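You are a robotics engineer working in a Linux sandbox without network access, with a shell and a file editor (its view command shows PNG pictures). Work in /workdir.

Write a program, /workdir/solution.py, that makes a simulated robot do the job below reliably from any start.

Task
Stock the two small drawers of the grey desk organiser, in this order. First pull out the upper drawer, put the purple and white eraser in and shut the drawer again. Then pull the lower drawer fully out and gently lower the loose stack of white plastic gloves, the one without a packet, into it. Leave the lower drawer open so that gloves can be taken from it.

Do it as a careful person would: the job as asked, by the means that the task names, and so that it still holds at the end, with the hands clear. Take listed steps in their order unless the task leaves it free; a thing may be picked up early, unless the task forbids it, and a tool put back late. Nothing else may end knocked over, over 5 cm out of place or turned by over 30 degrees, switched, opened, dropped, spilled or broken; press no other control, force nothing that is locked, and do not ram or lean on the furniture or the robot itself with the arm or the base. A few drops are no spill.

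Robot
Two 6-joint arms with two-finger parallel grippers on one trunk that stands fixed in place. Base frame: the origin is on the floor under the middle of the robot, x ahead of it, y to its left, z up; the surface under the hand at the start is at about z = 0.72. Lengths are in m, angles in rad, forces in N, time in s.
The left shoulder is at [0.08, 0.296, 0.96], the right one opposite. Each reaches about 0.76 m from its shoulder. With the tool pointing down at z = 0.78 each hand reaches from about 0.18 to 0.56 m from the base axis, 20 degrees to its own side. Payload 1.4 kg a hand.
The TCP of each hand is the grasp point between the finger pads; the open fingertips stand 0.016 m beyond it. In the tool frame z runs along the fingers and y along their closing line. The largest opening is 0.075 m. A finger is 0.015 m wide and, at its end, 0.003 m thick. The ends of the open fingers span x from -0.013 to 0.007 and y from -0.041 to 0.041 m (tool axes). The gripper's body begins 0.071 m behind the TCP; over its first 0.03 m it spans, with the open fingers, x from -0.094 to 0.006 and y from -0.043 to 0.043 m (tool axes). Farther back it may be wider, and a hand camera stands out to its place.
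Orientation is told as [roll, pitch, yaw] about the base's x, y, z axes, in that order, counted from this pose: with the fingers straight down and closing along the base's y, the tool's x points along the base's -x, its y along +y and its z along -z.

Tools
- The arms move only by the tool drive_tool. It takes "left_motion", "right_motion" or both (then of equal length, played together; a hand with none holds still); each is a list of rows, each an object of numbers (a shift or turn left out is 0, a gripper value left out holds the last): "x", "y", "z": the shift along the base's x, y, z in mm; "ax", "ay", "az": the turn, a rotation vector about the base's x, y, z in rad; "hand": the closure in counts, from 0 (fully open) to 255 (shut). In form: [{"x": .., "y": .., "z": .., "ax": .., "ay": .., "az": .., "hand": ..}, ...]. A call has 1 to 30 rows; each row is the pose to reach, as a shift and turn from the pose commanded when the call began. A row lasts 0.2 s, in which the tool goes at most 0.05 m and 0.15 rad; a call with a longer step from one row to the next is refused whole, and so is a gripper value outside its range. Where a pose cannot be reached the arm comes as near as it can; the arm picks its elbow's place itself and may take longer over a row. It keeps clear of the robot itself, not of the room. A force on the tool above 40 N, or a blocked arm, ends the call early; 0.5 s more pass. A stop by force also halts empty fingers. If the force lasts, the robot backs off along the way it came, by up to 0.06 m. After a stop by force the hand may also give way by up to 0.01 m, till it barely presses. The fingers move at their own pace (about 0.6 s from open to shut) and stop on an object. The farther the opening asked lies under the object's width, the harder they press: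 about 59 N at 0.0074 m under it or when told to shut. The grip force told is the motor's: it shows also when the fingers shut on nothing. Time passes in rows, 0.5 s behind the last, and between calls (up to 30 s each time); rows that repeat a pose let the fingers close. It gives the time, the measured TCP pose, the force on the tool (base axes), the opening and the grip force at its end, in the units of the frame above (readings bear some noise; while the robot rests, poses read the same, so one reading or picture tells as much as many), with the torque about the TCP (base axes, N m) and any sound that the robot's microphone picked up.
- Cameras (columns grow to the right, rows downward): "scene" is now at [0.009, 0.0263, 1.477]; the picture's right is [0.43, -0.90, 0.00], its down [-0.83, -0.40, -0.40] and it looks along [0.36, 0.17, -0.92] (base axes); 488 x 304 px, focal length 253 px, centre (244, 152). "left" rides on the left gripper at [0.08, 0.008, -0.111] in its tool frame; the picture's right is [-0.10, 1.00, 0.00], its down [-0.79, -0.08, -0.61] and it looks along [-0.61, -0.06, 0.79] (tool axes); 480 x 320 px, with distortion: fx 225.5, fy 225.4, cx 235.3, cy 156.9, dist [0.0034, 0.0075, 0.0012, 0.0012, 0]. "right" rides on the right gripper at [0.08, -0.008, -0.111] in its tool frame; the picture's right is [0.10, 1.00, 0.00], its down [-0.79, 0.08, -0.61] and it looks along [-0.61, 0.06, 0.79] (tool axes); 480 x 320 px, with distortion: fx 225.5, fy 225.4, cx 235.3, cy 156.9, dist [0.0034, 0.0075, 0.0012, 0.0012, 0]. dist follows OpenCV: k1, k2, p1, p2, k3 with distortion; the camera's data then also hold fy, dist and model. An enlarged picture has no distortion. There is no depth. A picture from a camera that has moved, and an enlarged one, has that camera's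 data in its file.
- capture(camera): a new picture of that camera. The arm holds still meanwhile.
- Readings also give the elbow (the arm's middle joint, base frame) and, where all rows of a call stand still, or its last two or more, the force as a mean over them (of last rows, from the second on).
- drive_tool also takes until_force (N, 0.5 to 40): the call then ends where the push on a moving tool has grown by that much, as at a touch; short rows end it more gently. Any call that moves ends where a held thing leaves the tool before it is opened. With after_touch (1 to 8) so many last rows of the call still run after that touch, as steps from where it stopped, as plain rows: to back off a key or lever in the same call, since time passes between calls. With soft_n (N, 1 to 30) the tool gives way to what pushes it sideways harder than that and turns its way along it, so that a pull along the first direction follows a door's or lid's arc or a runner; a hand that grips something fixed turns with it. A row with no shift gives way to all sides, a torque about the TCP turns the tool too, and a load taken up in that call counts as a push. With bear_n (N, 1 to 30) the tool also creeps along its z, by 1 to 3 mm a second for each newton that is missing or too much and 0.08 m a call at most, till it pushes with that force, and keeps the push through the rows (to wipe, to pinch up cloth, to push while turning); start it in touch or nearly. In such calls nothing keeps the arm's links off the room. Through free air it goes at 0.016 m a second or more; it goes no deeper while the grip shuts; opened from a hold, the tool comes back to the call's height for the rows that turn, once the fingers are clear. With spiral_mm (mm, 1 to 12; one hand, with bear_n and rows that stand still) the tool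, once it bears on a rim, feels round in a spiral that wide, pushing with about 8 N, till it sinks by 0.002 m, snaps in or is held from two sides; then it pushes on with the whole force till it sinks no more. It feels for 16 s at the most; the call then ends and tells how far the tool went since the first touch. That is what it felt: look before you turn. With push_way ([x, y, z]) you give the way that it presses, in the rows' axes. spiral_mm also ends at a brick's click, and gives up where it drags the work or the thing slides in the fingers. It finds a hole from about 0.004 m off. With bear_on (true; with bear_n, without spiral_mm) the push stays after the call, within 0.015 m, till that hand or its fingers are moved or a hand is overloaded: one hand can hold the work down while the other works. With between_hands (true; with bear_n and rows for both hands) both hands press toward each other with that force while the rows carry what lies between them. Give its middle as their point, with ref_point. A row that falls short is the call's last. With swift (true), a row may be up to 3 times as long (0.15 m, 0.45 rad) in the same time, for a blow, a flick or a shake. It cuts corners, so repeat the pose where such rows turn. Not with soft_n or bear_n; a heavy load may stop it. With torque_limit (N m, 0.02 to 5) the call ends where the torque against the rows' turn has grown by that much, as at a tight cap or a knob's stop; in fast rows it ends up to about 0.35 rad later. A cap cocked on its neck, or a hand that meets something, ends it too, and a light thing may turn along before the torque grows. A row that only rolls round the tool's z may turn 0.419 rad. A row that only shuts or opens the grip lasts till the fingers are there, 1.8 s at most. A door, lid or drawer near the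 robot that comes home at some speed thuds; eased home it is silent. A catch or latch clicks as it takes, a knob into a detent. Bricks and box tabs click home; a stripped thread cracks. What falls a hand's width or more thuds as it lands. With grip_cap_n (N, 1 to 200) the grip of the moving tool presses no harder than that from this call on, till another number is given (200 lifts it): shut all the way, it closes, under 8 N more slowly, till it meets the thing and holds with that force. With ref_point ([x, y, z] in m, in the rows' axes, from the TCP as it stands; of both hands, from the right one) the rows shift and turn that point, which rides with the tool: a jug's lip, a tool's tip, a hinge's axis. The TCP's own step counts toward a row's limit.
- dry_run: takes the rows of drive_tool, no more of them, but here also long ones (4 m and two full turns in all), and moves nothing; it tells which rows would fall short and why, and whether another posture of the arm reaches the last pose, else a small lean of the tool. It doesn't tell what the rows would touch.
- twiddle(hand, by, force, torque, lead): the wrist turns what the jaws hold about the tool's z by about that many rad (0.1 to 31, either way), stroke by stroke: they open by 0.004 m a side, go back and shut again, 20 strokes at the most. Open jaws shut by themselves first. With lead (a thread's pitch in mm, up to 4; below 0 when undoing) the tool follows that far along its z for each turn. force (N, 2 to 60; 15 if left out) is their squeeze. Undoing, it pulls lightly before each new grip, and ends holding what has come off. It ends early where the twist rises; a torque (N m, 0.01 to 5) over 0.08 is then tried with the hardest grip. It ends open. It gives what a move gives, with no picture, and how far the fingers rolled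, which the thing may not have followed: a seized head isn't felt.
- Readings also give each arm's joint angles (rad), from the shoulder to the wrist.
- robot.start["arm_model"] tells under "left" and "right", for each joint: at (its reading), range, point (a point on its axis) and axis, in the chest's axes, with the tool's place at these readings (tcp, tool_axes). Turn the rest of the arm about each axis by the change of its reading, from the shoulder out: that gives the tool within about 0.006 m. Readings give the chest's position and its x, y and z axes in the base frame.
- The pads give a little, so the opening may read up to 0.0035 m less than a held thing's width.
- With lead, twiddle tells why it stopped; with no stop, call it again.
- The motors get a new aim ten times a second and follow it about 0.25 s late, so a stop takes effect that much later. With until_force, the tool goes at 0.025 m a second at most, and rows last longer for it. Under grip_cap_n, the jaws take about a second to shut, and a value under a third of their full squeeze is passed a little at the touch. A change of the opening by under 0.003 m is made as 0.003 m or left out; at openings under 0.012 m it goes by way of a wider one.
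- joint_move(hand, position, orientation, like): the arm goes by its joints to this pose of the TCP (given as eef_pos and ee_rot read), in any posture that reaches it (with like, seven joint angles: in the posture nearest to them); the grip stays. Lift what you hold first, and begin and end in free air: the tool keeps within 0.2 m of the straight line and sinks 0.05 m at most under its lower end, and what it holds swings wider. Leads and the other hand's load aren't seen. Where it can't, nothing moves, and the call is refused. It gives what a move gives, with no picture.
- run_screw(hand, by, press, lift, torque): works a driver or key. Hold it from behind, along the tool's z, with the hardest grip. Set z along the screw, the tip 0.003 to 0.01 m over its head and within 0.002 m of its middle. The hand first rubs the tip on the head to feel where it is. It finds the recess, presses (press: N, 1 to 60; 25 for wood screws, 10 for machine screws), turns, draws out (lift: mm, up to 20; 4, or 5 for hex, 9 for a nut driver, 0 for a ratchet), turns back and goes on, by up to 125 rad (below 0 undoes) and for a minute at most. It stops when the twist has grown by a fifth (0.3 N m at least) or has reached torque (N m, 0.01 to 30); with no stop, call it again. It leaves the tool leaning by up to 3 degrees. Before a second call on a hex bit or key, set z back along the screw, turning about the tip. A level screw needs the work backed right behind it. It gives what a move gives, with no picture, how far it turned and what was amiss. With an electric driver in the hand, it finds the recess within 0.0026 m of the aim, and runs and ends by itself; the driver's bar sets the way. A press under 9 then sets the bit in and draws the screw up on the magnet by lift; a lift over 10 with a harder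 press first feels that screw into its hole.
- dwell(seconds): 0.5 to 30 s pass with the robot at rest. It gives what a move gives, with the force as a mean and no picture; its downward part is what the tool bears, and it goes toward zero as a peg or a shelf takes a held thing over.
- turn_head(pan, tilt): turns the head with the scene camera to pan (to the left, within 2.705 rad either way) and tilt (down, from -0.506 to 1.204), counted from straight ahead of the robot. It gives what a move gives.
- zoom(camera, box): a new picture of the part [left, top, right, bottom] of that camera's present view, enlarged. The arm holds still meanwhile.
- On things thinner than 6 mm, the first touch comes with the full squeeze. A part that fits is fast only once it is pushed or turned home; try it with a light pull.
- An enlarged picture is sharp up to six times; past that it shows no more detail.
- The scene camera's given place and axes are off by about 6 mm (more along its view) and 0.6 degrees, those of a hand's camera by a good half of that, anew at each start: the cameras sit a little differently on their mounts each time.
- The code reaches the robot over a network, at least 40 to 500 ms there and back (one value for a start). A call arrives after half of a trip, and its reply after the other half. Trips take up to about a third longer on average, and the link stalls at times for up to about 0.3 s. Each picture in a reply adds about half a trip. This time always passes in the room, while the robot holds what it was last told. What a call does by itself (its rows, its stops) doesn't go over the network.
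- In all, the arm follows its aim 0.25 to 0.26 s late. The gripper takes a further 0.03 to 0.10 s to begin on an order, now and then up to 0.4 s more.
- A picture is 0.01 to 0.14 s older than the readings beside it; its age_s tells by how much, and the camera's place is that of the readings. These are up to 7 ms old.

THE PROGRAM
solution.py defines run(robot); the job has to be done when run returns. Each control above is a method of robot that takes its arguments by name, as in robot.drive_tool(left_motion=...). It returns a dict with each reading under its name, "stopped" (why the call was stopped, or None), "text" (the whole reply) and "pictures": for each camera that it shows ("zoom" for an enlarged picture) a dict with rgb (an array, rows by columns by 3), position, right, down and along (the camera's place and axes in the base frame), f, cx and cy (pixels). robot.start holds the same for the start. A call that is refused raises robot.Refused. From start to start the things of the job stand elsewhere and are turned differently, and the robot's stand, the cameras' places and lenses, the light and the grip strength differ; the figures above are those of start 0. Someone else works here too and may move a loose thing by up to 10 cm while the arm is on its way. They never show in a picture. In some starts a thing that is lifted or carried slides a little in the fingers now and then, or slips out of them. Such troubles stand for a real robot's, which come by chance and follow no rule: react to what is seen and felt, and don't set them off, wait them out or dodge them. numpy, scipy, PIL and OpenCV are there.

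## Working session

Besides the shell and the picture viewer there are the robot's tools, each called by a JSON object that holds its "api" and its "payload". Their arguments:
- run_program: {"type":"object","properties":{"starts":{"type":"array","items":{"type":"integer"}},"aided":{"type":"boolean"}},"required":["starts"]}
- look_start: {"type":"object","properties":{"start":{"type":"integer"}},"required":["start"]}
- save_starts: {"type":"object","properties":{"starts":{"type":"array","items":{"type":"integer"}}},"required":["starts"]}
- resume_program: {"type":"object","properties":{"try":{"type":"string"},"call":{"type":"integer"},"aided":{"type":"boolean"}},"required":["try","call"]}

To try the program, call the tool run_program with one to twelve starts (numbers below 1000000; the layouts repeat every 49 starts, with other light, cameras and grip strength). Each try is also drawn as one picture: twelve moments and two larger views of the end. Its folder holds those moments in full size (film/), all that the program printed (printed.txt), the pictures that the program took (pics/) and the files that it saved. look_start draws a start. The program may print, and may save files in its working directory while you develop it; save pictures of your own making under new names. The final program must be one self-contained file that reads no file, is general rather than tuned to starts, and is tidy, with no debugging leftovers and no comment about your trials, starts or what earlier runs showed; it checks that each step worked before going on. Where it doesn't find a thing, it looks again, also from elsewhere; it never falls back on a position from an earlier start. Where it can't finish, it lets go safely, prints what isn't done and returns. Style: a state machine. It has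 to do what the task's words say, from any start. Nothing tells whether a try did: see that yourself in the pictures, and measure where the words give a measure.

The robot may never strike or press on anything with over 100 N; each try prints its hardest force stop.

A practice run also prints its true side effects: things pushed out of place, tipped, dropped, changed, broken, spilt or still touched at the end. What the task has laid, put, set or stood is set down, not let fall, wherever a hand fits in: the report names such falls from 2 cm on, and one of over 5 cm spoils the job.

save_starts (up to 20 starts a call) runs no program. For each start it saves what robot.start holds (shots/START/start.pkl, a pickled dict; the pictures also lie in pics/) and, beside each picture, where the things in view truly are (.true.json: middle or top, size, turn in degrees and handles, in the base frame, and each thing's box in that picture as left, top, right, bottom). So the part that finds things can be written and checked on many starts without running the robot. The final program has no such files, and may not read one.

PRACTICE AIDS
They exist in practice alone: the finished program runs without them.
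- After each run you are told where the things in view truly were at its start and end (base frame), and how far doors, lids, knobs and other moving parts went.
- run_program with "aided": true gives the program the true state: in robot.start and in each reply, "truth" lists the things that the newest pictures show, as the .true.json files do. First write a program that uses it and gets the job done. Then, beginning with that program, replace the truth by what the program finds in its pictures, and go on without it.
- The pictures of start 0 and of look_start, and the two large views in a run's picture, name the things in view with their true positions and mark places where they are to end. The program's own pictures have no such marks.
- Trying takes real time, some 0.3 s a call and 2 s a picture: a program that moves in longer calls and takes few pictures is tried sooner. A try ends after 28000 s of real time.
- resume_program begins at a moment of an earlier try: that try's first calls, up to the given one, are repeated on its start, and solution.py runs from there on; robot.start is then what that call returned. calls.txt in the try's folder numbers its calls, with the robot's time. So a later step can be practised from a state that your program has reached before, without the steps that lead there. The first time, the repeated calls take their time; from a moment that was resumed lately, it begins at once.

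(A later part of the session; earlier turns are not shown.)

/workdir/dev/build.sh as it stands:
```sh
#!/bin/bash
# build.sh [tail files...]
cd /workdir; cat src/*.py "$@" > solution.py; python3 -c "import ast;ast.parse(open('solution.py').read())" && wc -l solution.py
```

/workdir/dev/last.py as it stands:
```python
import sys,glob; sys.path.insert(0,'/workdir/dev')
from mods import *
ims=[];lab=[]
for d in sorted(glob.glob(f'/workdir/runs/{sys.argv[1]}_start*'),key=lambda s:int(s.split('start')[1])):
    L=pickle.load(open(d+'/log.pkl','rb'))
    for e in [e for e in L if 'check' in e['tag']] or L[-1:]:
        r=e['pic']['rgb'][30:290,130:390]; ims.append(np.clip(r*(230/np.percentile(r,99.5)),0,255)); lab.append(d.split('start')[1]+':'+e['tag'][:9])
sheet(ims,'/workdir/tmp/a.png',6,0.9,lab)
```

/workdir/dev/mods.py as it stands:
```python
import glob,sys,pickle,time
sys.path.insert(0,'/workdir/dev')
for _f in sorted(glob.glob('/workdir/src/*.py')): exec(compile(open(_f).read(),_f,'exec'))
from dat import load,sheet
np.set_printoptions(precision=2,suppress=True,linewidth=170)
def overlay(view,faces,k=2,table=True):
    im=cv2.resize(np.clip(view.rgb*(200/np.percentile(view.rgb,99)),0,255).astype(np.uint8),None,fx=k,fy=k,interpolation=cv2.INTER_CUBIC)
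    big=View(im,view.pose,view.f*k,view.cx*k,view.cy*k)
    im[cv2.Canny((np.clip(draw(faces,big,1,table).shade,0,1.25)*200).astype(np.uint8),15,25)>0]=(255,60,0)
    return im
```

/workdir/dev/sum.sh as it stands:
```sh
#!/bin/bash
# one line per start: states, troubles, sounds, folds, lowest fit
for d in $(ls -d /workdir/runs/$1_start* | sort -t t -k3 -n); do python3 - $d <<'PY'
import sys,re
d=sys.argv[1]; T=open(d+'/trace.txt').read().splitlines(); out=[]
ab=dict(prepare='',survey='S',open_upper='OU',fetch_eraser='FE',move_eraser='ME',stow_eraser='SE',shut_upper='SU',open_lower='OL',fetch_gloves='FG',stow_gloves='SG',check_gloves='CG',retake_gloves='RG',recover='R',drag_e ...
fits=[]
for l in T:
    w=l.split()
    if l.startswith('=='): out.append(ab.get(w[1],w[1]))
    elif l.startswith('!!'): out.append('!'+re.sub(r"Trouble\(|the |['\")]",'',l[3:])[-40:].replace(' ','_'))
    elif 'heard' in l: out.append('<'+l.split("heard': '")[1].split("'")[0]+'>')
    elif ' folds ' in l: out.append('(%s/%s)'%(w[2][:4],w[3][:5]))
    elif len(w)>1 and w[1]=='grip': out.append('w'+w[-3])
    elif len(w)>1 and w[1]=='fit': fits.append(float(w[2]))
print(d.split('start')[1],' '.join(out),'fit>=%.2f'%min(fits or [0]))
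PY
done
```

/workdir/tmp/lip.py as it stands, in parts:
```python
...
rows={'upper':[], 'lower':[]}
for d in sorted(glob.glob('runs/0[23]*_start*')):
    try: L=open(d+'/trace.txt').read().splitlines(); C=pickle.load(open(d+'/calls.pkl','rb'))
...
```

```bash
cd /workdir; dev/sum.sh 036; python3 dev/last.py 036; sed -n '/fetch_eraser/,/stow_eraser/p' runs/036_start311/trace.txt | cut -c1-200 | head -40; sed -i 's#runs/0\[23\]\*_start\*#runs/036_start*#' tmp/lip.py; python3 tmp/lip.py
```

```text
307  S OU w3.2 FE w21.3 SE SU OL w4.6 FG w10.8 SG CG (0.20/0.000) fit>=0.59
308  S OU w3.1 FE w21.4 SE SU OL w4.6 FG w9.4 SG CG (0.35/0.000) fit>=0.55
311  S OU w3.4 FE w22.0 !tool;_commanded_pose_is_now_measured_one R S FE w21.4 SE SU OL w4.7 FG w9.3 SG CG (0.27/0.000) fit>=0.59
312  S OU w3.2 FE w21.8 SE SU OL w4.2 FG w10.1 SG CG (0.32/0.000) fit>=0.54
313  S OU w3.4 FE w21.2 SE SU <thud> OL w4.2 FG w7.6 SG CG (0.26/0.000) fit>=0.58
314  S OU w3.0 FE w21.3 SE SU OL w4.0 FG w10.0 SG CG (0.31/0.001) fit>=0.52
315  S OU w3.2 FE w22.3 SE SU OL w3.9 FG w9.9 SG CG (0.25/0.001) fit>=0.55
316  S OU w3.2 FE w21.3 SE SU OL w4.2 FG w9.8 SG CG (0.28/0.000) fit>=0.56
317  S OU w3.5 FE w21.4 SE SU OL w4.6 FG w8.0 SG CG (0.28/0.000) fit>=0.55
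318  S OU w3.1 FE w21.3 SE SU OL w4.4 FG w9.6 SG CG (0.23/0.000) fit>=0.58
319  S OU w3.2 FE w21.3 SE SU OL w3.9 FG w8.4 SG CG (0.22/0.000) fit>=0.56
320  S FE w21.1 ME S OU w3.4 FE w21.1 SE SU OL w4.5 FG w9.1 SG CG (0.26/0.001) fit>=0.53
== fetch_eraser call 24 t 46.1
27 erasers [([-304, 269, 0], -139, 22, 'mis 0.3')]
29 erasers [([-304, 269, 0], -138, 22, 'mis 0.4')]
31 touch_down [-305.7  268.     8.7] -> [-305.2  268.5    4.6] w 36.9 tilt 8
32 grip [-305.2  268.5    4.6] -> [-303.3  267.9    3.8] w 22.0 tilt 7
  call 33 drive_tool stopped in row 6 (left hand): the held thing left the tool; the commanded pose is now the measured one {}
!! Trouble('stopped in row 6 (left hand): the held thing left the tool; the commanded pose is now the measured one')
== recover call 33 t 69.2
35 release [-303.5  269.5   32.8] -> [-303.5  269.6   32.8] w 34.1 tilt 8
== survey call 36 t 73.9
40   sheets [([40, 640], 'a72 c0.81 p0.000'), ([-71, 405], 'a311 c0.00 p0.116'), ([-158, -206], 'a181 c0.00 p0.000')]
40 gloves ([-158.0, -206.0, 4.0], 5, 'a 181 cut 0.00')
40 erasers [([-305, 267, 0], 46, 22, 'mis 0.3')]
41 erasers [([-305, 267, 0], 45, 22, 'mis 0.3')]
== fetch_eraser call 41 t 78.5
43 erasers [([-308, 269, 0], 45, 22, 'mis 0.5')]
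45 erasers [([-309, 270, 0], 46, 22, 'mis 0.4')]
47 touch_down [-311.8  267.6    7.2] -> [-311.5  267.7    4.5] w 43.1 tilt 12
48 grip [-311.5  267.7    4.5] -> [-313.7  270.     3.8] w 21.4 tilt 12
== stow_eraser call 49 t 95.4
upper 12 mean [101.3 102.7 101.   97.2   3.2] sd [2.2 1.6 0.9 0.8 0.1] min [ 97.  100.2  99.9  96.2   3. ] max [105.6 105.9 102.8  98.6   3.5]
    [103.2 105.9 102.8  98.6   3.1] runs/036_start318
    [101.5 101.2 102.3  96.2   3.1] runs/036_start308
    [100.9 102.3 101.9  97.9   3. ] runs/036_start314
    [103.1 104.2 101.7  98.    3.2] runs/036_start319
    [ 97.  103.5 101.1  96.5   3.2] runs/036_start307
    [ 99.3 103.2 100.9  97.    3.5] runs/036_start317
    [105.6 103.9 100.4  96.2   3.2] runs/036_start315
    [100.7 101.8 100.4  98.    3.2] runs/036_start316
    [103.3 100.2  99.9  96.4   3.4] runs/036_start313
    [101.4 101.2 100.2  97.9   3.4] runs/036_start320
    [ 98.5 103.8 100.2  97.3   3.2] runs/036_start312
lower 12 mean [54.  50.6 49.3 46.3  4.3] sd [0.9 1.5 0.9 0.4 0.3] min [52.4 48.4 47.7 45.5  3.9] max [55.8 53.7 50.9 46.8  4.7]
    [54.3 53.7 50.9 46.1  3.9] runs/036_start315
    [54.6 49.6 50.6 46.5  3.9] runs/036_start319
    [53.7 51.3 50.1 46.8  4. ] runs/036_start314
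    [55.2 51.8 50.  46.5  4.2] runs/036_start312
    [52.4 49.6 49.8 46.7  4.2] runs/036_start313
    [54.3 48.4 49.5 45.7  4.2] runs/036_start316
    [53.1 50.4 49.1 46.6  4.5] runs/036_start320
    [55.8 48.5 49.1 46.4  4.6] runs/036_start308
    [53.9 50.4 47.7 45.9  4.7] runs/036_start311
    [54.5 50.2 48.1 46.1  4.6] runs/036_start317
    [53.2 51.1 48.6 45.5  4.6] runs/036_start307
```

View /workdir/tmp/a.png

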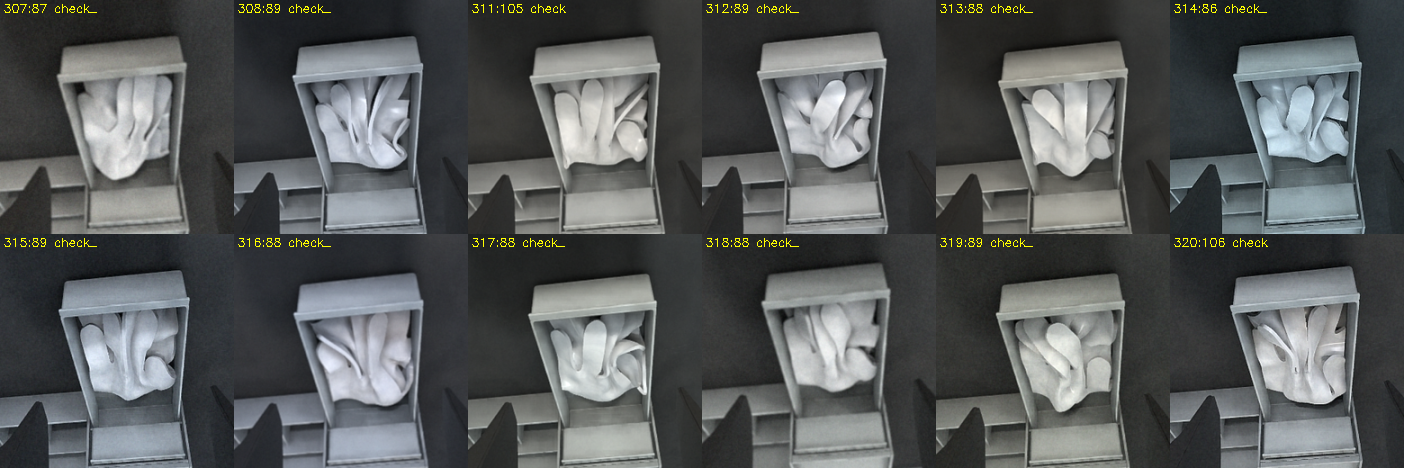

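{"api": "run_program", "payload": {"starts": [321,323,324,325,327,328,329,331,332,333,335,336]}}

```text
start 321: the program ran to its end; ended at 220 s after 90 calls; force stops 0; side effects: none; picture: runs/037_start321/film.png
truly, at the start (base frame, m): upper organiser drawer middle [0.645, 0.188, 0.789], slid to 0.0 (shut 0.0, open 0.145); eraser middle [0.276, 0.482, 0.726], turned 38.0 degrees; lower organiser drawer middle [0.645, 0.188, 0.739], slid to 0.0 (shut 0.0, open 0.145); loose stack of plastic gloves middle [0.403, -0.021, 0.723], its own corners [[0.336, -0.078, 0.722], [0.469, -0.08, 0.723], [0.459, 0.059, 0.723], [0.328, 0.039, 0.722]], 100% lying open; lower drawer top [0.646, 0.188, 0.728], turned -90.0 degrees; pen middle [0.588, -0.415, 0.725], turned -84.0 degrees; pen middle [0.618, -0.41, 0.725], turned -94.0 degrees; marker pen middle [0.653, -0.42, 0.729], turned -87.0 degrees; glue stick middle [0.7, -0.372, 0.768], turned -70.0 degrees; antiseptic tube middle [0.75, -0.455, 0.776], turned -120.0 degrees; lid middle [0.81, -0.445, 0.81], turned -130.0 degrees; packet of large gloves middle [0.511, 0.592, 0.723], its own corners [[0.397, 0.5, 0.721], [0.513, 0.505, 0.72], [0.513, 0.68, 0.72], [0.399, 0.684, 0.726]], 75% lying open
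truly, at the end (base frame, m): upper organiser drawer middle [0.644, 0.189, 0.789], slid to 0.0 (shut 0.0, open 0.145); eraser middle [0.622, 0.19, 0.786], turned -1.0 degrees; lower organiser drawer middle [0.499, 0.192, 0.739], slid to 0.145 (shut 0.0, open 0.145); loose stack of plastic gloves middle [0.488, 0.19, 0.741], its own corners [[0.427, 0.15, 0.746], [0.543, 0.146, 0.731], [0.537, 0.232, 0.732], [0.423, 0.238, 0.732]], 78% lying open; lower drawer top [0.5, 0.192, 0.728], turned -91.0 degrees; packet of large gloves middle [0.511, 0.592, 0.723], its own corners [[0.397, 0.5, 0.721], [0.513, 0.505, 0.72], [0.513, 0.68, 0.72], [0.399, 0.684, 0.726]], 75% lying open
truly, parts that move: upper organiser drawer slides from 0 (shut) to 145 (open) mm: 0 at the start, 0 to 140.2 on the way, 0 at the end; lower organiser drawer slides from 0 (shut) to 145 (open) mm: 0 at the start, 0 to 145 on the way, 145 at the end
Done: the eraser is in the shut upper drawer and the gloves are in the open lower one.

start 323: the program ran to its end; ended at 209 s after 90 calls; force stops 0; side effects: none; picture: runs/037_start323/film.png
truly, at the start (base frame, m): upper organiser drawer middle [0.695, 0.188, 0.789], slid to 0.0 (shut 0.0, open 0.145); eraser middle [0.285, 0.281, 0.726], turned 175.0 degrees; lower organiser drawer middle [0.695, 0.188, 0.739], slid to 0.0 (shut 0.0, open 0.145); loose stack of plastic gloves middle [0.453, -0.021, 0.723], its own corners [[0.386, -0.078, 0.722], [0.518, -0.081, 0.723], [0.509, 0.059, 0.723], [0.378, 0.039, 0.722]], 100% lying open
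truly, at the end (base frame, m): upper organiser drawer middle [0.695, 0.189, 0.789], slid to 0.0 (shut 0.0, open 0.145); eraser middle [0.666, 0.19, 0.786], turned 179.0 degrees; lower organiser drawer middle [0.55, 0.192, 0.739], slid to 0.145 (shut 0.0, open 0.145); loose stack of plastic gloves middle [0.543, 0.191, 0.74], its own corners [[0.48, 0.153, 0.734], [0.597, 0.146, 0.731], [0.583, 0.213, 0.731], [0.478, 0.238, 0.731]], 78% lying open; lower drawer top [0.551, 0.192, 0.728], turned -91.0 degrees; packet of large gloves middle [0.561, 0.592, 0.723], its own corners [[0.448, 0.499, 0.721], [0.563, 0.505, 0.72], [0.563, 0.68, 0.72], [0.449, 0.684, 0.726]], 75% lying open
truly, parts that move: upper organiser drawer slides from 0 (shut) to 145 (open) mm: 0 at the start, 0 to 141 on the way, 0 at the end; lower organiser drawer slides from 0 (shut) to 145 (open) mm: 0 at the start, 0 to 145 on the way, 145 at the end
Done: the eraser is in the shut upper drawer and the gloves are in the open lower one.

start 324: the program ran to its end; ended at 252 s after 90 calls; force stops 0; side effects: none; picture: runs/037_start324/film.png
truly, at the start (base frame, m): upper organiser drawer middle [0.695, 0.138, 0.789], slid to 0.0 (shut 0.0, open 0.145); eraser middle [0.512, 0.282, 0.726], turned -9.0 degrees; lower organiser drawer middle [0.695, 0.138, 0.739], slid to 0.0 (shut 0.0, open 0.145); loose stack of plastic gloves middle [0.453, -0.071, 0.723], its own corners [[0.386, -0.128, 0.722], [0.519, -0.13, 0.723], [0.509, 0.009, 0.723], [0.378, -0.011, 0.722]], 100% lying open
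truly, at the end (base frame, m): upper organiser drawer middle [0.693, 0.14, 0.789], slid to 0.0 (shut 0.0, open 0.145); eraser middle [0.666, 0.139, 0.786], turned -1.0 degrees; lower organiser drawer middle [0.548, 0.142, 0.739], slid to 0.145 (shut 0.0, open 0.145); loose stack of plastic gloves middle [0.534, 0.14, 0.741], its own corners [[0.473, 0.11, 0.731], [0.589, 0.097, 0.731], [0.557, 0.187, 0.733], [0.468, 0.181, 0.731]], 75% lying open; lower drawer top [0.549, 0.142, 0.728], turned -91.0 degrees
truly, parts that move: upper organiser drawer slides from 0 (shut) to 145 (open) mm: 0 at the start, 0 to 140.2 on the way, 0 at the end; lower organiser drawer slides from 0 (shut) to 145 (open) mm: 0 at the start, 0 to 145 on the way, 145 at the end
Done: the eraser is in the shut upper drawer and the gloves are in the open lower one.

start 325: the program ran to its end; ended at 212 s after 91 calls; force stops 0; side effects: none; picture: runs/037_start325/film.png
truly, at the start (base frame, m): upper organiser drawer middle [0.745, 0.238, 0.789], slid to 0.0 (shut 0.0, open 0.145); eraser middle [0.402, 0.445, 0.726], turned -69.0 degrees; lower organiser drawer middle [0.745, 0.238, 0.739], slid to 0.0 (shut 0.0, open 0.145); loose stack of plastic gloves middle [0.503, 0.029, 0.723], its own corners [[0.436, -0.028, 0.722], [0.569, -0.03, 0.723], [0.559, 0.109, 0.723], [0.428, 0.089, 0.722]], 100% lying open; lower drawer top [0.746, 0.238, 0.728], turned -90.0 degrees; pen middle [0.688, -0.365, 0.725], turned -84.0 degrees; pen middle [0.718, -0.36, 0.725], turned -94.0 degrees; marker pen middle [0.753, -0.37, 0.729], turned -87.0 degrees; glue stick middle [0.8, -0.322, 0.768], turned -70.0 degrees
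truly, at the end (base frame, m): upper organiser drawer middle [0.742, 0.24, 0.789], slid to 0.0 (shut 0.0, open 0.145); eraser middle [0.715, 0.238, 0.786], turned 178.0 degrees; lower organiser drawer middle [0.598, 0.243, 0.739], slid to 0.1446 (shut 0.0, open 0.145); loose stack of plastic gloves middle [0.59, 0.242, 0.739], its own corners [[0.546, 0.199, 0.739], [0.641, 0.197, 0.749], [0.637, 0.286, 0.733], [0.526, 0.289, 0.731]], 81% lying open; lower drawer top [0.599, 0.243, 0.728], turned -91.0 degrees
truly, parts that move: upper organiser drawer slides from 0 (shut) to 145 (open) mm: 0 at the start, 0 to 140.8 on the way, 0 at the end; lower organiser drawer slides from 0 (shut) to 145 (open) mm: 0 at the start, 0 to 145 on the way, 144.6 at the end
Done: the eraser is in the shut upper drawer and the gloves are in the open lower one.

start 327: the program ran to its end; ended at 261 s after 103 calls; force stops 0; side effects: none; picture: runs/037_start327/film.png
truly, at the start (base frame, m): upper organiser drawer middle [0.745, 0.238, 0.789], slid to 0.0 (shut 0.0, open 0.145); eraser middle [0.309, 0.338, 0.726], turned 59.0 degrees; upper drawer top [0.746, 0.238, 0.778], turned -90.0 degrees; lower organiser drawer middle [0.745, 0.238, 0.739], slid to 0.0 (shut 0.0, open 0.145); loose stack of plastic gloves middle [0.503, 0.029, 0.723], its own corners [[0.436, -0.028, 0.722], [0.569, -0.03, 0.723], [0.559, 0.109, 0.723], [0.428, 0.089, 0.722]], 100% lying open; pen middle [0.688, -0.365, 0.725], turned -84.0 degrees; pen middle [0.718, -0.36, 0.725], turned -94.0 degrees; marker pen middle [0.753, -0.37, 0.729], turned -87.0 degrees; glue stick middle [0.8, -0.322, 0.768], turned -70.0 degrees
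truly, at the end (base frame, m): upper organiser drawer middle [0.748, 0.24, 0.789], slid to 0.0 (shut 0.0, open 0.145); eraser middle [0.723, 0.24, 0.786], turned -3.0 degrees; lower organiser drawer middle [0.604, 0.246, 0.739], slid to 0.1447 (shut 0.0, open 0.145); loose stack of plastic gloves middle [0.596, 0.245, 0.741], its own corners [[0.538, 0.204, 0.741], [0.652, 0.2, 0.733], [0.649, 0.289, 0.731], [0.538, 0.293, 0.731]], 80% lying open; lower drawer top [0.605, 0.246, 0.728], turned -92.0 degrees
truly, parts that move: upper organiser drawer slides from 0 (shut) to 145 (open) mm: 0 at the start, 0 to 141.1 on the way, 0 at the end; lower organiser drawer slides from 0 (shut) to 145 (open) mm: 0 at the start, 0 to 145 on the way, 144.7 at the end
Trouble while picking up the eraser: the eraser is no longer where it was.
Done: the eraser is in the shut upper drawer and the gloves are in the open lower one.

start 328: the program ran to its end; ended at 235 s after 89 calls; force stops 0; side effects: none; picture: runs/037_start328/film.png
truly, at the start (base frame, m): upper organiser drawer middle [0.645, 0.188, 0.789], slid to 0.0 (shut 0.0, open 0.145); eraser middle [0.227, 0.461, 0.726], turned -35.0 degrees; lower organiser drawer middle [0.645, 0.188, 0.739], slid to 0.0 (shut 0.0, open 0.145); loose stack of plastic gloves middle [0.403, -0.021, 0.723], its own corners [[0.336, -0.078, 0.722], [0.468, -0.081, 0.723], [0.459, 0.059, 0.723], [0.328, 0.039, 0.722]], 100% lying open
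truly, at the end (base frame, m): upper organiser drawer middle [0.643, 0.189, 0.789], slid to 0.0 (shut 0.0, open 0.145); eraser middle [0.621, 0.189, 0.786], turned -1.0 degrees; lower organiser drawer middle [0.498, 0.192, 0.739], slid to 0.145 (shut 0.0, open 0.145); loose stack of plastic gloves middle [0.488, 0.19, 0.741], its own corners [[0.427, 0.149, 0.731], [0.547, 0.147, 0.731], [0.537, 0.224, 0.731], [0.427, 0.238, 0.738]], 80% lying open; lower drawer top [0.499, 0.192, 0.728], turned -91.0 degrees; packet of large gloves middle [0.511, 0.592, 0.723], its own corners [[0.398, 0.499, 0.721], [0.513, 0.505, 0.72], [0.513, 0.68, 0.72], [0.399, 0.684, 0.726]], 75% lying open
truly, parts that move: upper organiser drawer slides from 0 (shut) to 145 (open) mm: 0 at the start, 0 to 140.7 on the way, 0 at the end; lower organiser drawer slides from 0 (shut) to 145 (open) mm: 0 at the start, 0 to 145 on the way, 145 at the end
Done: the eraser is in the shut upper drawer and the gloves are in the open lower one.

start 329: the program ran to its end; ended at 255 s after 100 calls; force stops 0; side effects: none; picture: runs/037_start329/film.png
truly, at the start (base frame, m): upper organiser drawer middle [0.695, 0.138, 0.789], slid to 0.0 (shut 0.0, open 0.145); eraser middle [0.407, 0.255, 0.726], turned -21.0 degrees; lower organiser drawer middle [0.695, 0.138, 0.739], slid to 0.0 (shut 0.0, open 0.145); loose stack of plastic gloves middle [0.453, -0.071, 0.723], its own corners [[0.386, -0.128, 0.722], [0.518, -0.131, 0.723], [0.509, 0.009, 0.723], [0.378, -0.011, 0.722]], 100% lying open
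truly, at the end (base frame, m): upper organiser drawer middle [0.694, 0.139, 0.789], slid to 0.0 (shut 0.0, open 0.145); eraser middle [0.67, 0.14, 0.786], turned -2.0 degrees; lower organiser drawer middle [0.549, 0.142, 0.739], slid to 0.145 (shut 0.0, open 0.145); loose stack of plastic gloves middle [0.537, 0.141, 0.742], its own corners [[0.483, 0.157, 0.731], [0.585, 0.097, 0.731], [0.573, 0.186, 0.731], [0.475, 0.188, 0.731]], 75% lying open; lower drawer top [0.55, 0.142, 0.728], turned -91.0 degrees
truly, parts that move: upper organiser drawer slides from 0 (shut) to 145 (open) mm: 0 at the start, 0 to 138.8 on the way, 0 at the end; lower organiser drawer slides from 0 (shut) to 145 (open) mm: 0 at the start, 0 to 145 on the way, 145 at the end
Trouble while picking up the eraser: the eraser is no longer where it was.
Done: the eraser is in the shut upper drawer and the gloves are in the open lower one.

start 331: the program ran to its end; ended at 220 s after 89 calls; force stops 0; side effects: none; picture: runs/037_start331/film.png
truly, at the start (base frame, m): upper organiser drawer middle [0.745, 0.238, 0.789], slid to 0.0 (shut 0.0, open 0.145); eraser middle [0.408, 0.538, 0.726], turned -21.0 degrees; lower organiser drawer middle [0.745, 0.238, 0.739], slid to 0.0 (shut 0.0, open 0.145); loose stack of plastic gloves middle [0.503, 0.029, 0.723], its own corners [[0.436, -0.028, 0.722], [0.569, -0.03, 0.723], [0.559, 0.109, 0.723], [0.428, 0.089, 0.722]], 100% lying open; pen middle [0.688, -0.365, 0.725], turned -84.0 degrees; pen middle [0.718, -0.36, 0.725], turned -94.0 degrees; marker pen middle [0.753, -0.37, 0.729], turned -87.0 degrees; glue stick middle [0.8, -0.322, 0.768], turned -70.0 degrees
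truly, at the end (base frame, m): upper organiser drawer middle [0.748, 0.239, 0.789], slid to 0.0 (shut 0.0, open 0.145); eraser middle [0.721, 0.24, 0.786], turned -1.0 degrees; lower organiser drawer middle [0.603, 0.242, 0.739], slid to 0.1446 (shut 0.0, open 0.145); loose stack of plastic gloves middle [0.595, 0.241, 0.743], its own corners [[0.536, 0.26, 0.732], [0.621, 0.197, 0.75], [0.651, 0.286, 0.731], [0.536, 0.287, 0.731]], 75% lying open; lower drawer top [0.604, 0.242, 0.728], turned -91.0 degrees
truly, parts that move: upper organiser drawer slides from 0 (shut) to 145 (open) mm: 0 at the start, 0 to 140.2 on the way, 0 at the end; lower organiser drawer slides from 0 (shut) to 145 (open) mm: 0 at the start, 0 to 145 on the way, 144.6 at the end
Done: the eraser is in the shut upper drawer and the gloves are in the open lower one.

start 332: the program ran to its end; ended at 230 s after 88 calls; force stops 0; side effects: none; picture: runs/037_start332/film.png
truly, at the start (base frame, m): upper organiser drawer middle [0.695, 0.238, 0.789], slid to 0.0 (shut 0.0, open 0.145); eraser middle [0.491, 0.384, 0.726], turned 116.0 degrees; lower organiser drawer middle [0.695, 0.238, 0.739], slid to 0.0 (shut 0.0, open 0.145); loose stack of plastic gloves middle [0.453, 0.029, 0.723], its own corners [[0.386, -0.028, 0.722], [0.519, -0.03, 0.723], [0.509, 0.109, 0.723], [0.378, 0.089, 0.722]], 100% lying open; pen middle [0.638, -0.365, 0.725], turned -84.0 degrees; pen middle [0.668, -0.36, 0.725], turned -94.0 degrees; marker pen middle [0.703, -0.37, 0.729], turned -87.0 degrees; glue stick middle [0.75, -0.322, 0.768], turned -70.0 degrees; antiseptic tube middle [0.8, -0.405, 0.776], turned -120.0 degrees
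truly, at the end (base frame, m): upper organiser drawer middle [0.692, 0.239, 0.789], slid to 0.0 (shut 0.0, open 0.145); eraser middle [0.669, 0.24, 0.786], turned 178.0 degrees; lower organiser drawer middle [0.548, 0.241, 0.739], slid to 0.145 (shut 0.0, open 0.145); loose stack of plastic gloves middle [0.538, 0.241, 0.739], its own corners [[0.474, 0.198, 0.731], [0.586, 0.196, 0.753], [0.582, 0.283, 0.731], [0.479, 0.287, 0.731]], 78% lying open; lower drawer top [0.548, 0.241, 0.728], turned -91.0 degrees; packet of large gloves middle [0.561, 0.642, 0.723], its own corners [[0.447, 0.55, 0.721], [0.563, 0.555, 0.72], [0.563, 0.73, 0.72], [0.449, 0.734, 0.726]], 75% lying open
truly, parts that move: upper organiser drawer slides from 0 (shut) to 145 (open) mm: 0 at the start, 0 to 140.7 on the way, 0 at the end; lower organiser drawer slides from 0 (shut) to 145 (open) mm: 0 at the start, 0 to 145 on the way, 145 at the end
Done: the eraser is in the shut upper drawer and the gloves are in the open lower one.

start 333: the program ran to its end; ended at 231 s after 101 calls; force stops 0; side effects: none; picture: runs/037_start333/film.png
truly, at the start (base frame, m): upper organiser drawer middle [0.695, 0.238, 0.789], slid to 0.0 (shut 0.0, open 0.145); eraser middle [0.445, 0.453, 0.726], turned -54.0 degrees; lower organiser drawer middle [0.695, 0.238, 0.739], slid to 0.0 (shut 0.0, open 0.145); loose stack of plastic gloves middle [0.453, 0.029, 0.723], its own corners [[0.386, -0.028, 0.722], [0.519, -0.03, 0.723], [0.509, 0.109, 0.723], [0.378, 0.089, 0.722]], 100% lying open; pen middle [0.638, -0.365, 0.725], turned -84.0 degrees; pen middle [0.668, -0.36, 0.725], turned -94.0 degrees; marker pen middle [0.703, -0.37, 0.729], turned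 -87.0 degrees; glue stick middle [0.75, -0.322, 0.768], turned -70.0 degrees; antiseptic tube middle [0.8, -0.405, 0.776], turned -120.0 degrees
truly, at the end (base frame, m): upper organiser drawer middle [0.695, 0.239, 0.789], slid to 0.0 (shut 0.0, open 0.145); eraser middle [0.674, 0.239, 0.786], turned -2.0 degrees; lower organiser drawer middle [0.551, 0.243, 0.739], slid to 0.145 (shut 0.0, open 0.145); loose stack of plastic gloves middle [0.539, 0.245, 0.741], its own corners [[0.499, 0.2, 0.739], [0.587, 0.198, 0.731], [0.589, 0.284, 0.732], [0.475, 0.29, 0.731]], 80% lying open; lower drawer top [0.551, 0.243, 0.728], turned -91.0 degrees
truly, parts that move: upper organiser drawer slides from 0 (shut) to 145 (open) mm: 0 at the start, 0 to 141 on the way, 0 at the end; lower organiser drawer slides from 0 (shut) to 145 (open) mm: 0 at the start, 0 to 145 on the way, 145 at the end
Trouble while picking up the eraser: the eraser is no longer where it was.
Done: the eraser is in the shut upper drawer and the gloves are in the open lower one.

start 335: the program ran to its end; ended at 271 s after 102 calls; force stops 0; side effects: none; picture: runs/037_start335/film.png
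truly, at the start (base frame, m): upper organiser drawer middle [0.695, 0.188, 0.789], slid to 0.0 (shut 0.0, open 0.145); eraser middle [0.242, 0.346, 0.726], turned -110.0 degrees; lower organiser drawer middle [0.695, 0.188, 0.739], slid to 0.0 (shut 0.0, open 0.145); loose stack of plastic gloves middle [0.453, -0.021, 0.723], its own corners [[0.386, -0.078, 0.722], [0.519, -0.08, 0.723], [0.509, 0.059, 0.723], [0.378, 0.039, 0.722]], 100% lying open; pen middle [0.638, -0.415, 0.725], turned -84.0 degrees; pen middle [0.668, -0.41, 0.725], turned -94.0 degrees; marker pen middle [0.703, -0.42, 0.729], turned -87.0 degrees; glue stick middle [0.75, -0.372, 0.768], turned -70.0 degrees
truly, at the end (base frame, m): upper organiser drawer middle [0.693, 0.189, 0.789], slid to 0.0 (shut 0.0, open 0.145); eraser middle [0.671, 0.189, 0.786], turned 178.0 degrees; lower organiser drawer middle [0.548, 0.193, 0.739], slid to 0.145 (shut 0.0, open 0.145); loose stack of plastic gloves middle [0.539, 0.191, 0.742], its own corners [[0.482, 0.149, 0.731], [0.592, 0.147, 0.731], [0.59, 0.233, 0.732], [0.48, 0.238, 0.741]], 80% lying open; lower drawer top [0.549, 0.193, 0.728], turned -91.0 degrees
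truly, parts that move: upper organiser drawer slides from 0 (shut) to 145 (open) mm: 0 at the start, 0 to 141.6 on the way, 0 at the end; lower organiser drawer slides from 0 (shut) to 145 (open) mm: 0 at the start, 0 to 145 on the way, 145 at the end
Trouble while picking up the eraser: the eraser is no longer where it was.
Done: the eraser is in the shut upper drawer and the gloves are in the open lower one.

start 336: the program ran to its end; ended at 231 s after 90 calls; force stops 0; side effects: none; picture: runs/037_start336/film.png
truly, at the start (base frame, m): upper organiser drawer middle [0.695, 0.188, 0.789], slid to 0.0 (shut 0.0, open 0.145); eraser middle [0.407, 0.496, 0.726], turned -23.0 degrees; upper drawer top [0.696, 0.188, 0.778], turned -90.0 degrees; lower organiser drawer middle [0.695, 0.188, 0.739], slid to 0.0 (shut 0.0, open 0.145); loose stack of plastic gloves middle [0.453, -0.021, 0.723], its own corners [[0.386, -0.078, 0.722], [0.519, -0.08, 0.723], [0.509, 0.059, 0.723], [0.378, 0.039, 0.722]], 100% lying open; pen middle [0.638, -0.415, 0.725], turned -84.0 degrees; pen middle [0.668, -0.41, 0.725], turned -94.0 degrees; marker pen middle [0.703, -0.42, 0.729], turned -87.0 degrees; glue stick middle [0.75, -0.372, 0.768], turned -70.0 degrees
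truly, at the end (base frame, m): upper organiser drawer middle [0.695, 0.189, 0.789], slid to 0.0 (shut 0.0, open 0.145); eraser middle [0.674, 0.191, 0.786], turned -1.0 degrees; lower organiser drawer middle [0.55, 0.192, 0.739], slid to 0.145 (shut 0.0, open 0.145); loose stack of plastic gloves middle [0.541, 0.194, 0.741], its own corners [[0.496, 0.149, 0.738], [0.583, 0.147, 0.731], [0.583, 0.236, 0.731], [0.482, 0.238, 0.731]], 77% lying open; lower drawer top [0.551, 0.192, 0.728], turned -91.0 degrees
truly, parts that move: upper organiser drawer slides from 0 (shut) to 145 (open) mm: 0 at the start, 0 to 142 on the way, 0 at the end; lower organiser drawer slides from 0 (shut) to 145 (open) mm: 0 at the start, 0 to 145 on the way, 145 at the end
Done: the eraser is in the shut upper drawer and the gloves are in the open lower one.
```

```bash
cd /workdir; dev/sum.sh 037; python3 dev/last.py 037; for s in 327 329 333 335; do echo -- $s; grep -E "erasers|^==|!!" runs/037_start$s/trace.txt | cut -c1-160 | head -16; done
```

```text
321  S OU w2.9 FE w21.5 SE SU OL w4.1 FG w9.0 SG CG (0.27/0.000) fit>=0.50
323  S OU w3.2 FE w21.3 SE SU OL w4.0 FG w9.9 SG CG (0.30/0.000) fit>=0.54
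324  S OU w3.0 FE w21.3 SE SU OL w4.0 FG w9.2 SG CG (0.31/0.000) fit>=0.56
325  S OU w3.2 FE w21.3 SE SU OL w3.7 FG w10.0 SG CG (0.29/0.000) fit>=0.58
327  S OU w3.2 FE !eraser_is_no_longer_where_it_was R S FE w21.3 SE SU OL w3.8 FG w8.0 SG CG (0.21/0.000) fit>=0.57
328  S OU w3.3 FE w21.5 SE SU <thud> OL w4.1 FG w9.6 SG CG (0.25/0.000) fit>=0.54
329  S OU w3.2 FE !eraser_is_no_longer_where_it_was R S FE w21.3 SE SU OL w3.4 FG w9.5 SG CG (0.31/0.000) fit>=0.56
331  S OU w3.2 FE w21.4 SE SU OL w4.0 FG w9.2 SG CG (0.28/0.000) fit>=0.57
332  S OU w3.2 FE w21.4 SE SU <thud> OL w4.2 FG w9.6 SG CG (0.29/0.001) fit>=0.58
333  S OU w3.5 FE !eraser_is_no_longer_where_it_was R S FE w21.2 SE SU <thud> OL w4.3 FG w9.3 SG CG (0.32/0.000) fit>=0.56
335  S OU w3.1 FE !eraser_is_no_longer_where_it_was R S FE w21.3 SE SU <thud> OL w4.0 FG w9.3 SG CG (0.22/0.000) fit>=0.54
336  S OU w3.4 FE w21.3 SE SU <thud> OL w4.2 FG w10.6 SG CG (0.33/0.000) fit>=0.57
-- 327
== prepare call 0 t 0.0
== survey call 1 t 2.5
5 erasers [([-347, 99, 0], 59, 22, 'mis 0.5')]
6 erasers [([-347, 99, 0], 61, 22, 'mis 0.3')]
== open_upper call 9 t 16.4
== fetch_eraser call 24 t 50.6
27 erasers [([-358, 99, 0], 60, 22, 'mis 0.3')]
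29 erasers []
!! Trouble('the eraser is no longer where it was')
== recover call 29 t 64.3
== survey call 32 t 69.8
36 erasers [([-371, 0, 0], 61, 22, 'mis 0.3')]
37 erasers [([-370, -1, 0], 60, 22, 'mis 0.2')]
== fetch_eraser call 37 t 76.5
39 erasers [([-377, 4, 0], 59, 22, 'mis 0.3')]
41 erasers [([-377, 4, 0], 60, 22, 'mis 0.2')]
-- 329
== prepare call 0 t 0.0
== survey call 1 t 3.5
5 erasers [([-208, 123, 0], 159, 22, 'mis 0.3')]
6 erasers [([-208, 122, 0], 160, 22, 'mis 0.4')]
== open_upper call 9 t 18.8
== fetch_eraser call 24 t 55.4
26 erasers [([-206, 121, 0], 161, 22, 'mis 0.4')]
28 erasers []
!! Trouble('the eraser is no longer where it was')
== recover call 28 t 66.1
== survey call 31 t 71.5
35 erasers [([-276, 130, 0], 163, 22, 'mis 0.5')]
36 erasers [([-276, 130, 0], 161, 22, 'mis 0.3')]
== fetch_eraser call 36 t 78.0
38 erasers [([-272, 130, 0], 161, 22, 'mis 0.4')]
40 erasers [([-273, 130, 0], 161, 22, 'mis 0.3')]
-- 333
== prepare call 0 t 0.0
== survey call 1 t 2.6
5 erasers [([-161, 215, 0], 126, 22, 'mis 0.9')]
6 erasers [([-161, 215, 0], 124, 22, 'mis 0.9')]
== open_upper call 9 t 13.8
== fetch_eraser call 24 t 45.0
26 erasers [([-171, 218, 0], 126, 22, 'mis 0.3')]
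28 erasers []
!! Trouble('the eraser is no longer where it was')
== recover call 28 t 55.4
== survey call 31 t 59.8
35 erasers [([-249, 219, 0], 114, 22, 'mis 1.0')]
36 erasers [([-248, 220, 0], 118, 22, 'mis 1.0')]
== fetch_eraser call 36 t 66.9
38 erasers [([-254, 225, 0], 117, 22, 'mis 0.3')]
40 erasers [([-254, 225, 0], 117, 22, 'mis 0.2')]
-- 335
== prepare call 0 t 0.0
== survey call 1 t 2.8
5 erasers [([-367, 159, 0], 72, 22, 'mis 0.4')]
6 erasers [([-367, 159, 0], 71, 22, 'mis 0.3')]
== open_upper call 9 t 16.8
== fetch_eraser call 24 t 54.4
27 erasers [([-372, 164, 0], 68, 22, 'mis 0.3')]
29 erasers []
!! Trouble('the eraser is no longer where it was')
== recover call 29 t 71.5
== survey call 32 t 77.3
36 erasers [([-289, 178, 0], 65, 22, 'mis 0.4')]
37 erasers [([-290, 177, 0], 65, 22, 'mis 0.3')]
== fetch_eraser call 37 t 84.4
39 erasers [([-289, 183, 0], 65, 22, 'mis 0.4')]
41 erasers [([-289, 183, 0], 65, 22, 'mis 0.2')]
```

View /workdir/tmp/a.png

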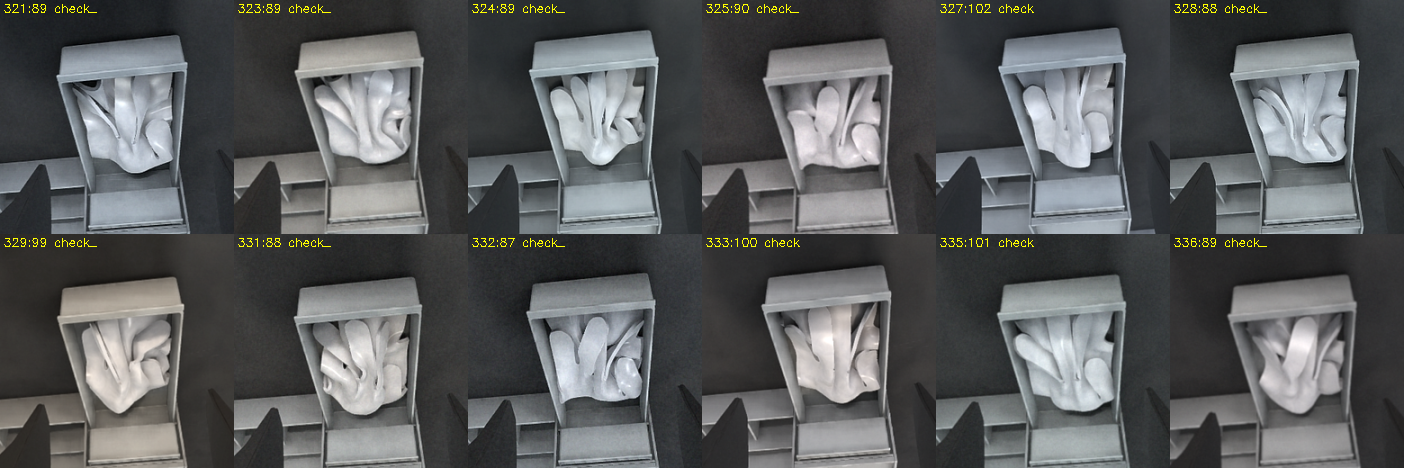

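```bash
cd /workdir; dev/build.sh; cp solution.py final_candidate_2.py; grep -nE "open\(|pickle|truth|import |print\(|os\.|debug|trial|start [0-9]" solution.py; python3 -m pyflakes solution.py 2>&1 | head; awk 'length>115' solution.py | wc -l; sed -n 1,80p solution.py
```

```text
1648 solution.py
7:from collections import Counter, namedtuple
8:from contextlib import contextmanager, suppress
9:from dataclasses import dataclass, replace
10:from enum import Enum
11:from functools import lru_cache
12:from itertools import product
14:import cv2
15:import numpy as np
16:from scipy.optimize import least_squares
17:from scipy.spatial.transform import Rotation
670:# The flaws that part an arm's readings from the truth, with how large they may be and how much
1140:                print(f"Trouble while {state.value}: {trouble}.")
1142:        print("Done: the eraser is in the shut upper drawer and the gloves are in the open lower one.")
1392:    def upper_is_open(self):
1413:        if self.upper_is_open():
1487:        return State.STOW_ERASER if self.upper_is_open() else State.MOVE_ERASER
1644:        print(f"Not done: {'; '.join(left)}.")
python3.13: No module named pyflakes
0
"""Stocks the two small drawers of the desk organiser with the left hand.

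The job runs as a state machine (class Job). The arm's readings are some millimetres and degrees
off, so the hand is steered by pictures: models of the organiser, the eraser and the fingers are
drawn and aligned with what the cameras show. Lengths are in metres, angles in radians.
"""
from collections import Counter, namedtuple
from contextlib import contextmanager, suppress
from dataclasses import dataclass, replace
from enum import Enum
from functools import lru_cache
from itertools import product

import cv2
import numpy as np
from scipy.optimize import least_squares
from scipy.spatial.transform import Rotation

# ---------------------------------------------------------------------------------------------
# Poses (4 x 4 matrices)
# ---------------------------------------------------------------------------------------------

MM = 0.001
DEG = np.pi / 180
X, Y, Z = np.eye(3)
TOOL_DOWN = np.diag([-1.0, 1.0, -1.0])


def rot(vector):
    return Rotation.from_rotvec(vector).as_matrix()


def rotvec(matrix):
    return Rotation.from_matrix(matrix).as_rotvec()


def pose(position=(0, 0, 0), axes=None):
    result = np.eye(4)
    result[:3, 3] = position
    if axes is not None:
        result[:3, :3] = axes
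    return result


def inverse(frame):
    return pose(-frame[:3, :3].T @ frame[:3, 3], frame[:3, :3].T)


def apply(frame, points):
    return np.asarray(points, float) @ frame[:3, :3].T + frame[:3, 3]


def shifted(frame, shift):
    return pose(frame[:3, 3] + shift, frame[:3, :3])


def between(start, end):
    """The shift and the turn (a rotation vector) that lead from one pose to another."""
    return np.r_[end[:3, 3] - start[:3, 3], rotvec(end[:3, :3] @ start[:3, :3].T)]


def moved(frame, change):
    return pose(frame[:3, 3] + change[:3], rot(change[3:]) @ frame[:3, :3])


def heading(frame):
    return np.arctan2(frame[1, 0], frame[0, 0])


def flat_pose(x, y, z, yaw):
    return pose((x, y, z), rot(Z * yaw))


def norm(vector):
    return float(np.linalg.norm(vector))


# ---------------------------------------------------------------------------------------------
# Shapes of the organiser and of the hand
#
```

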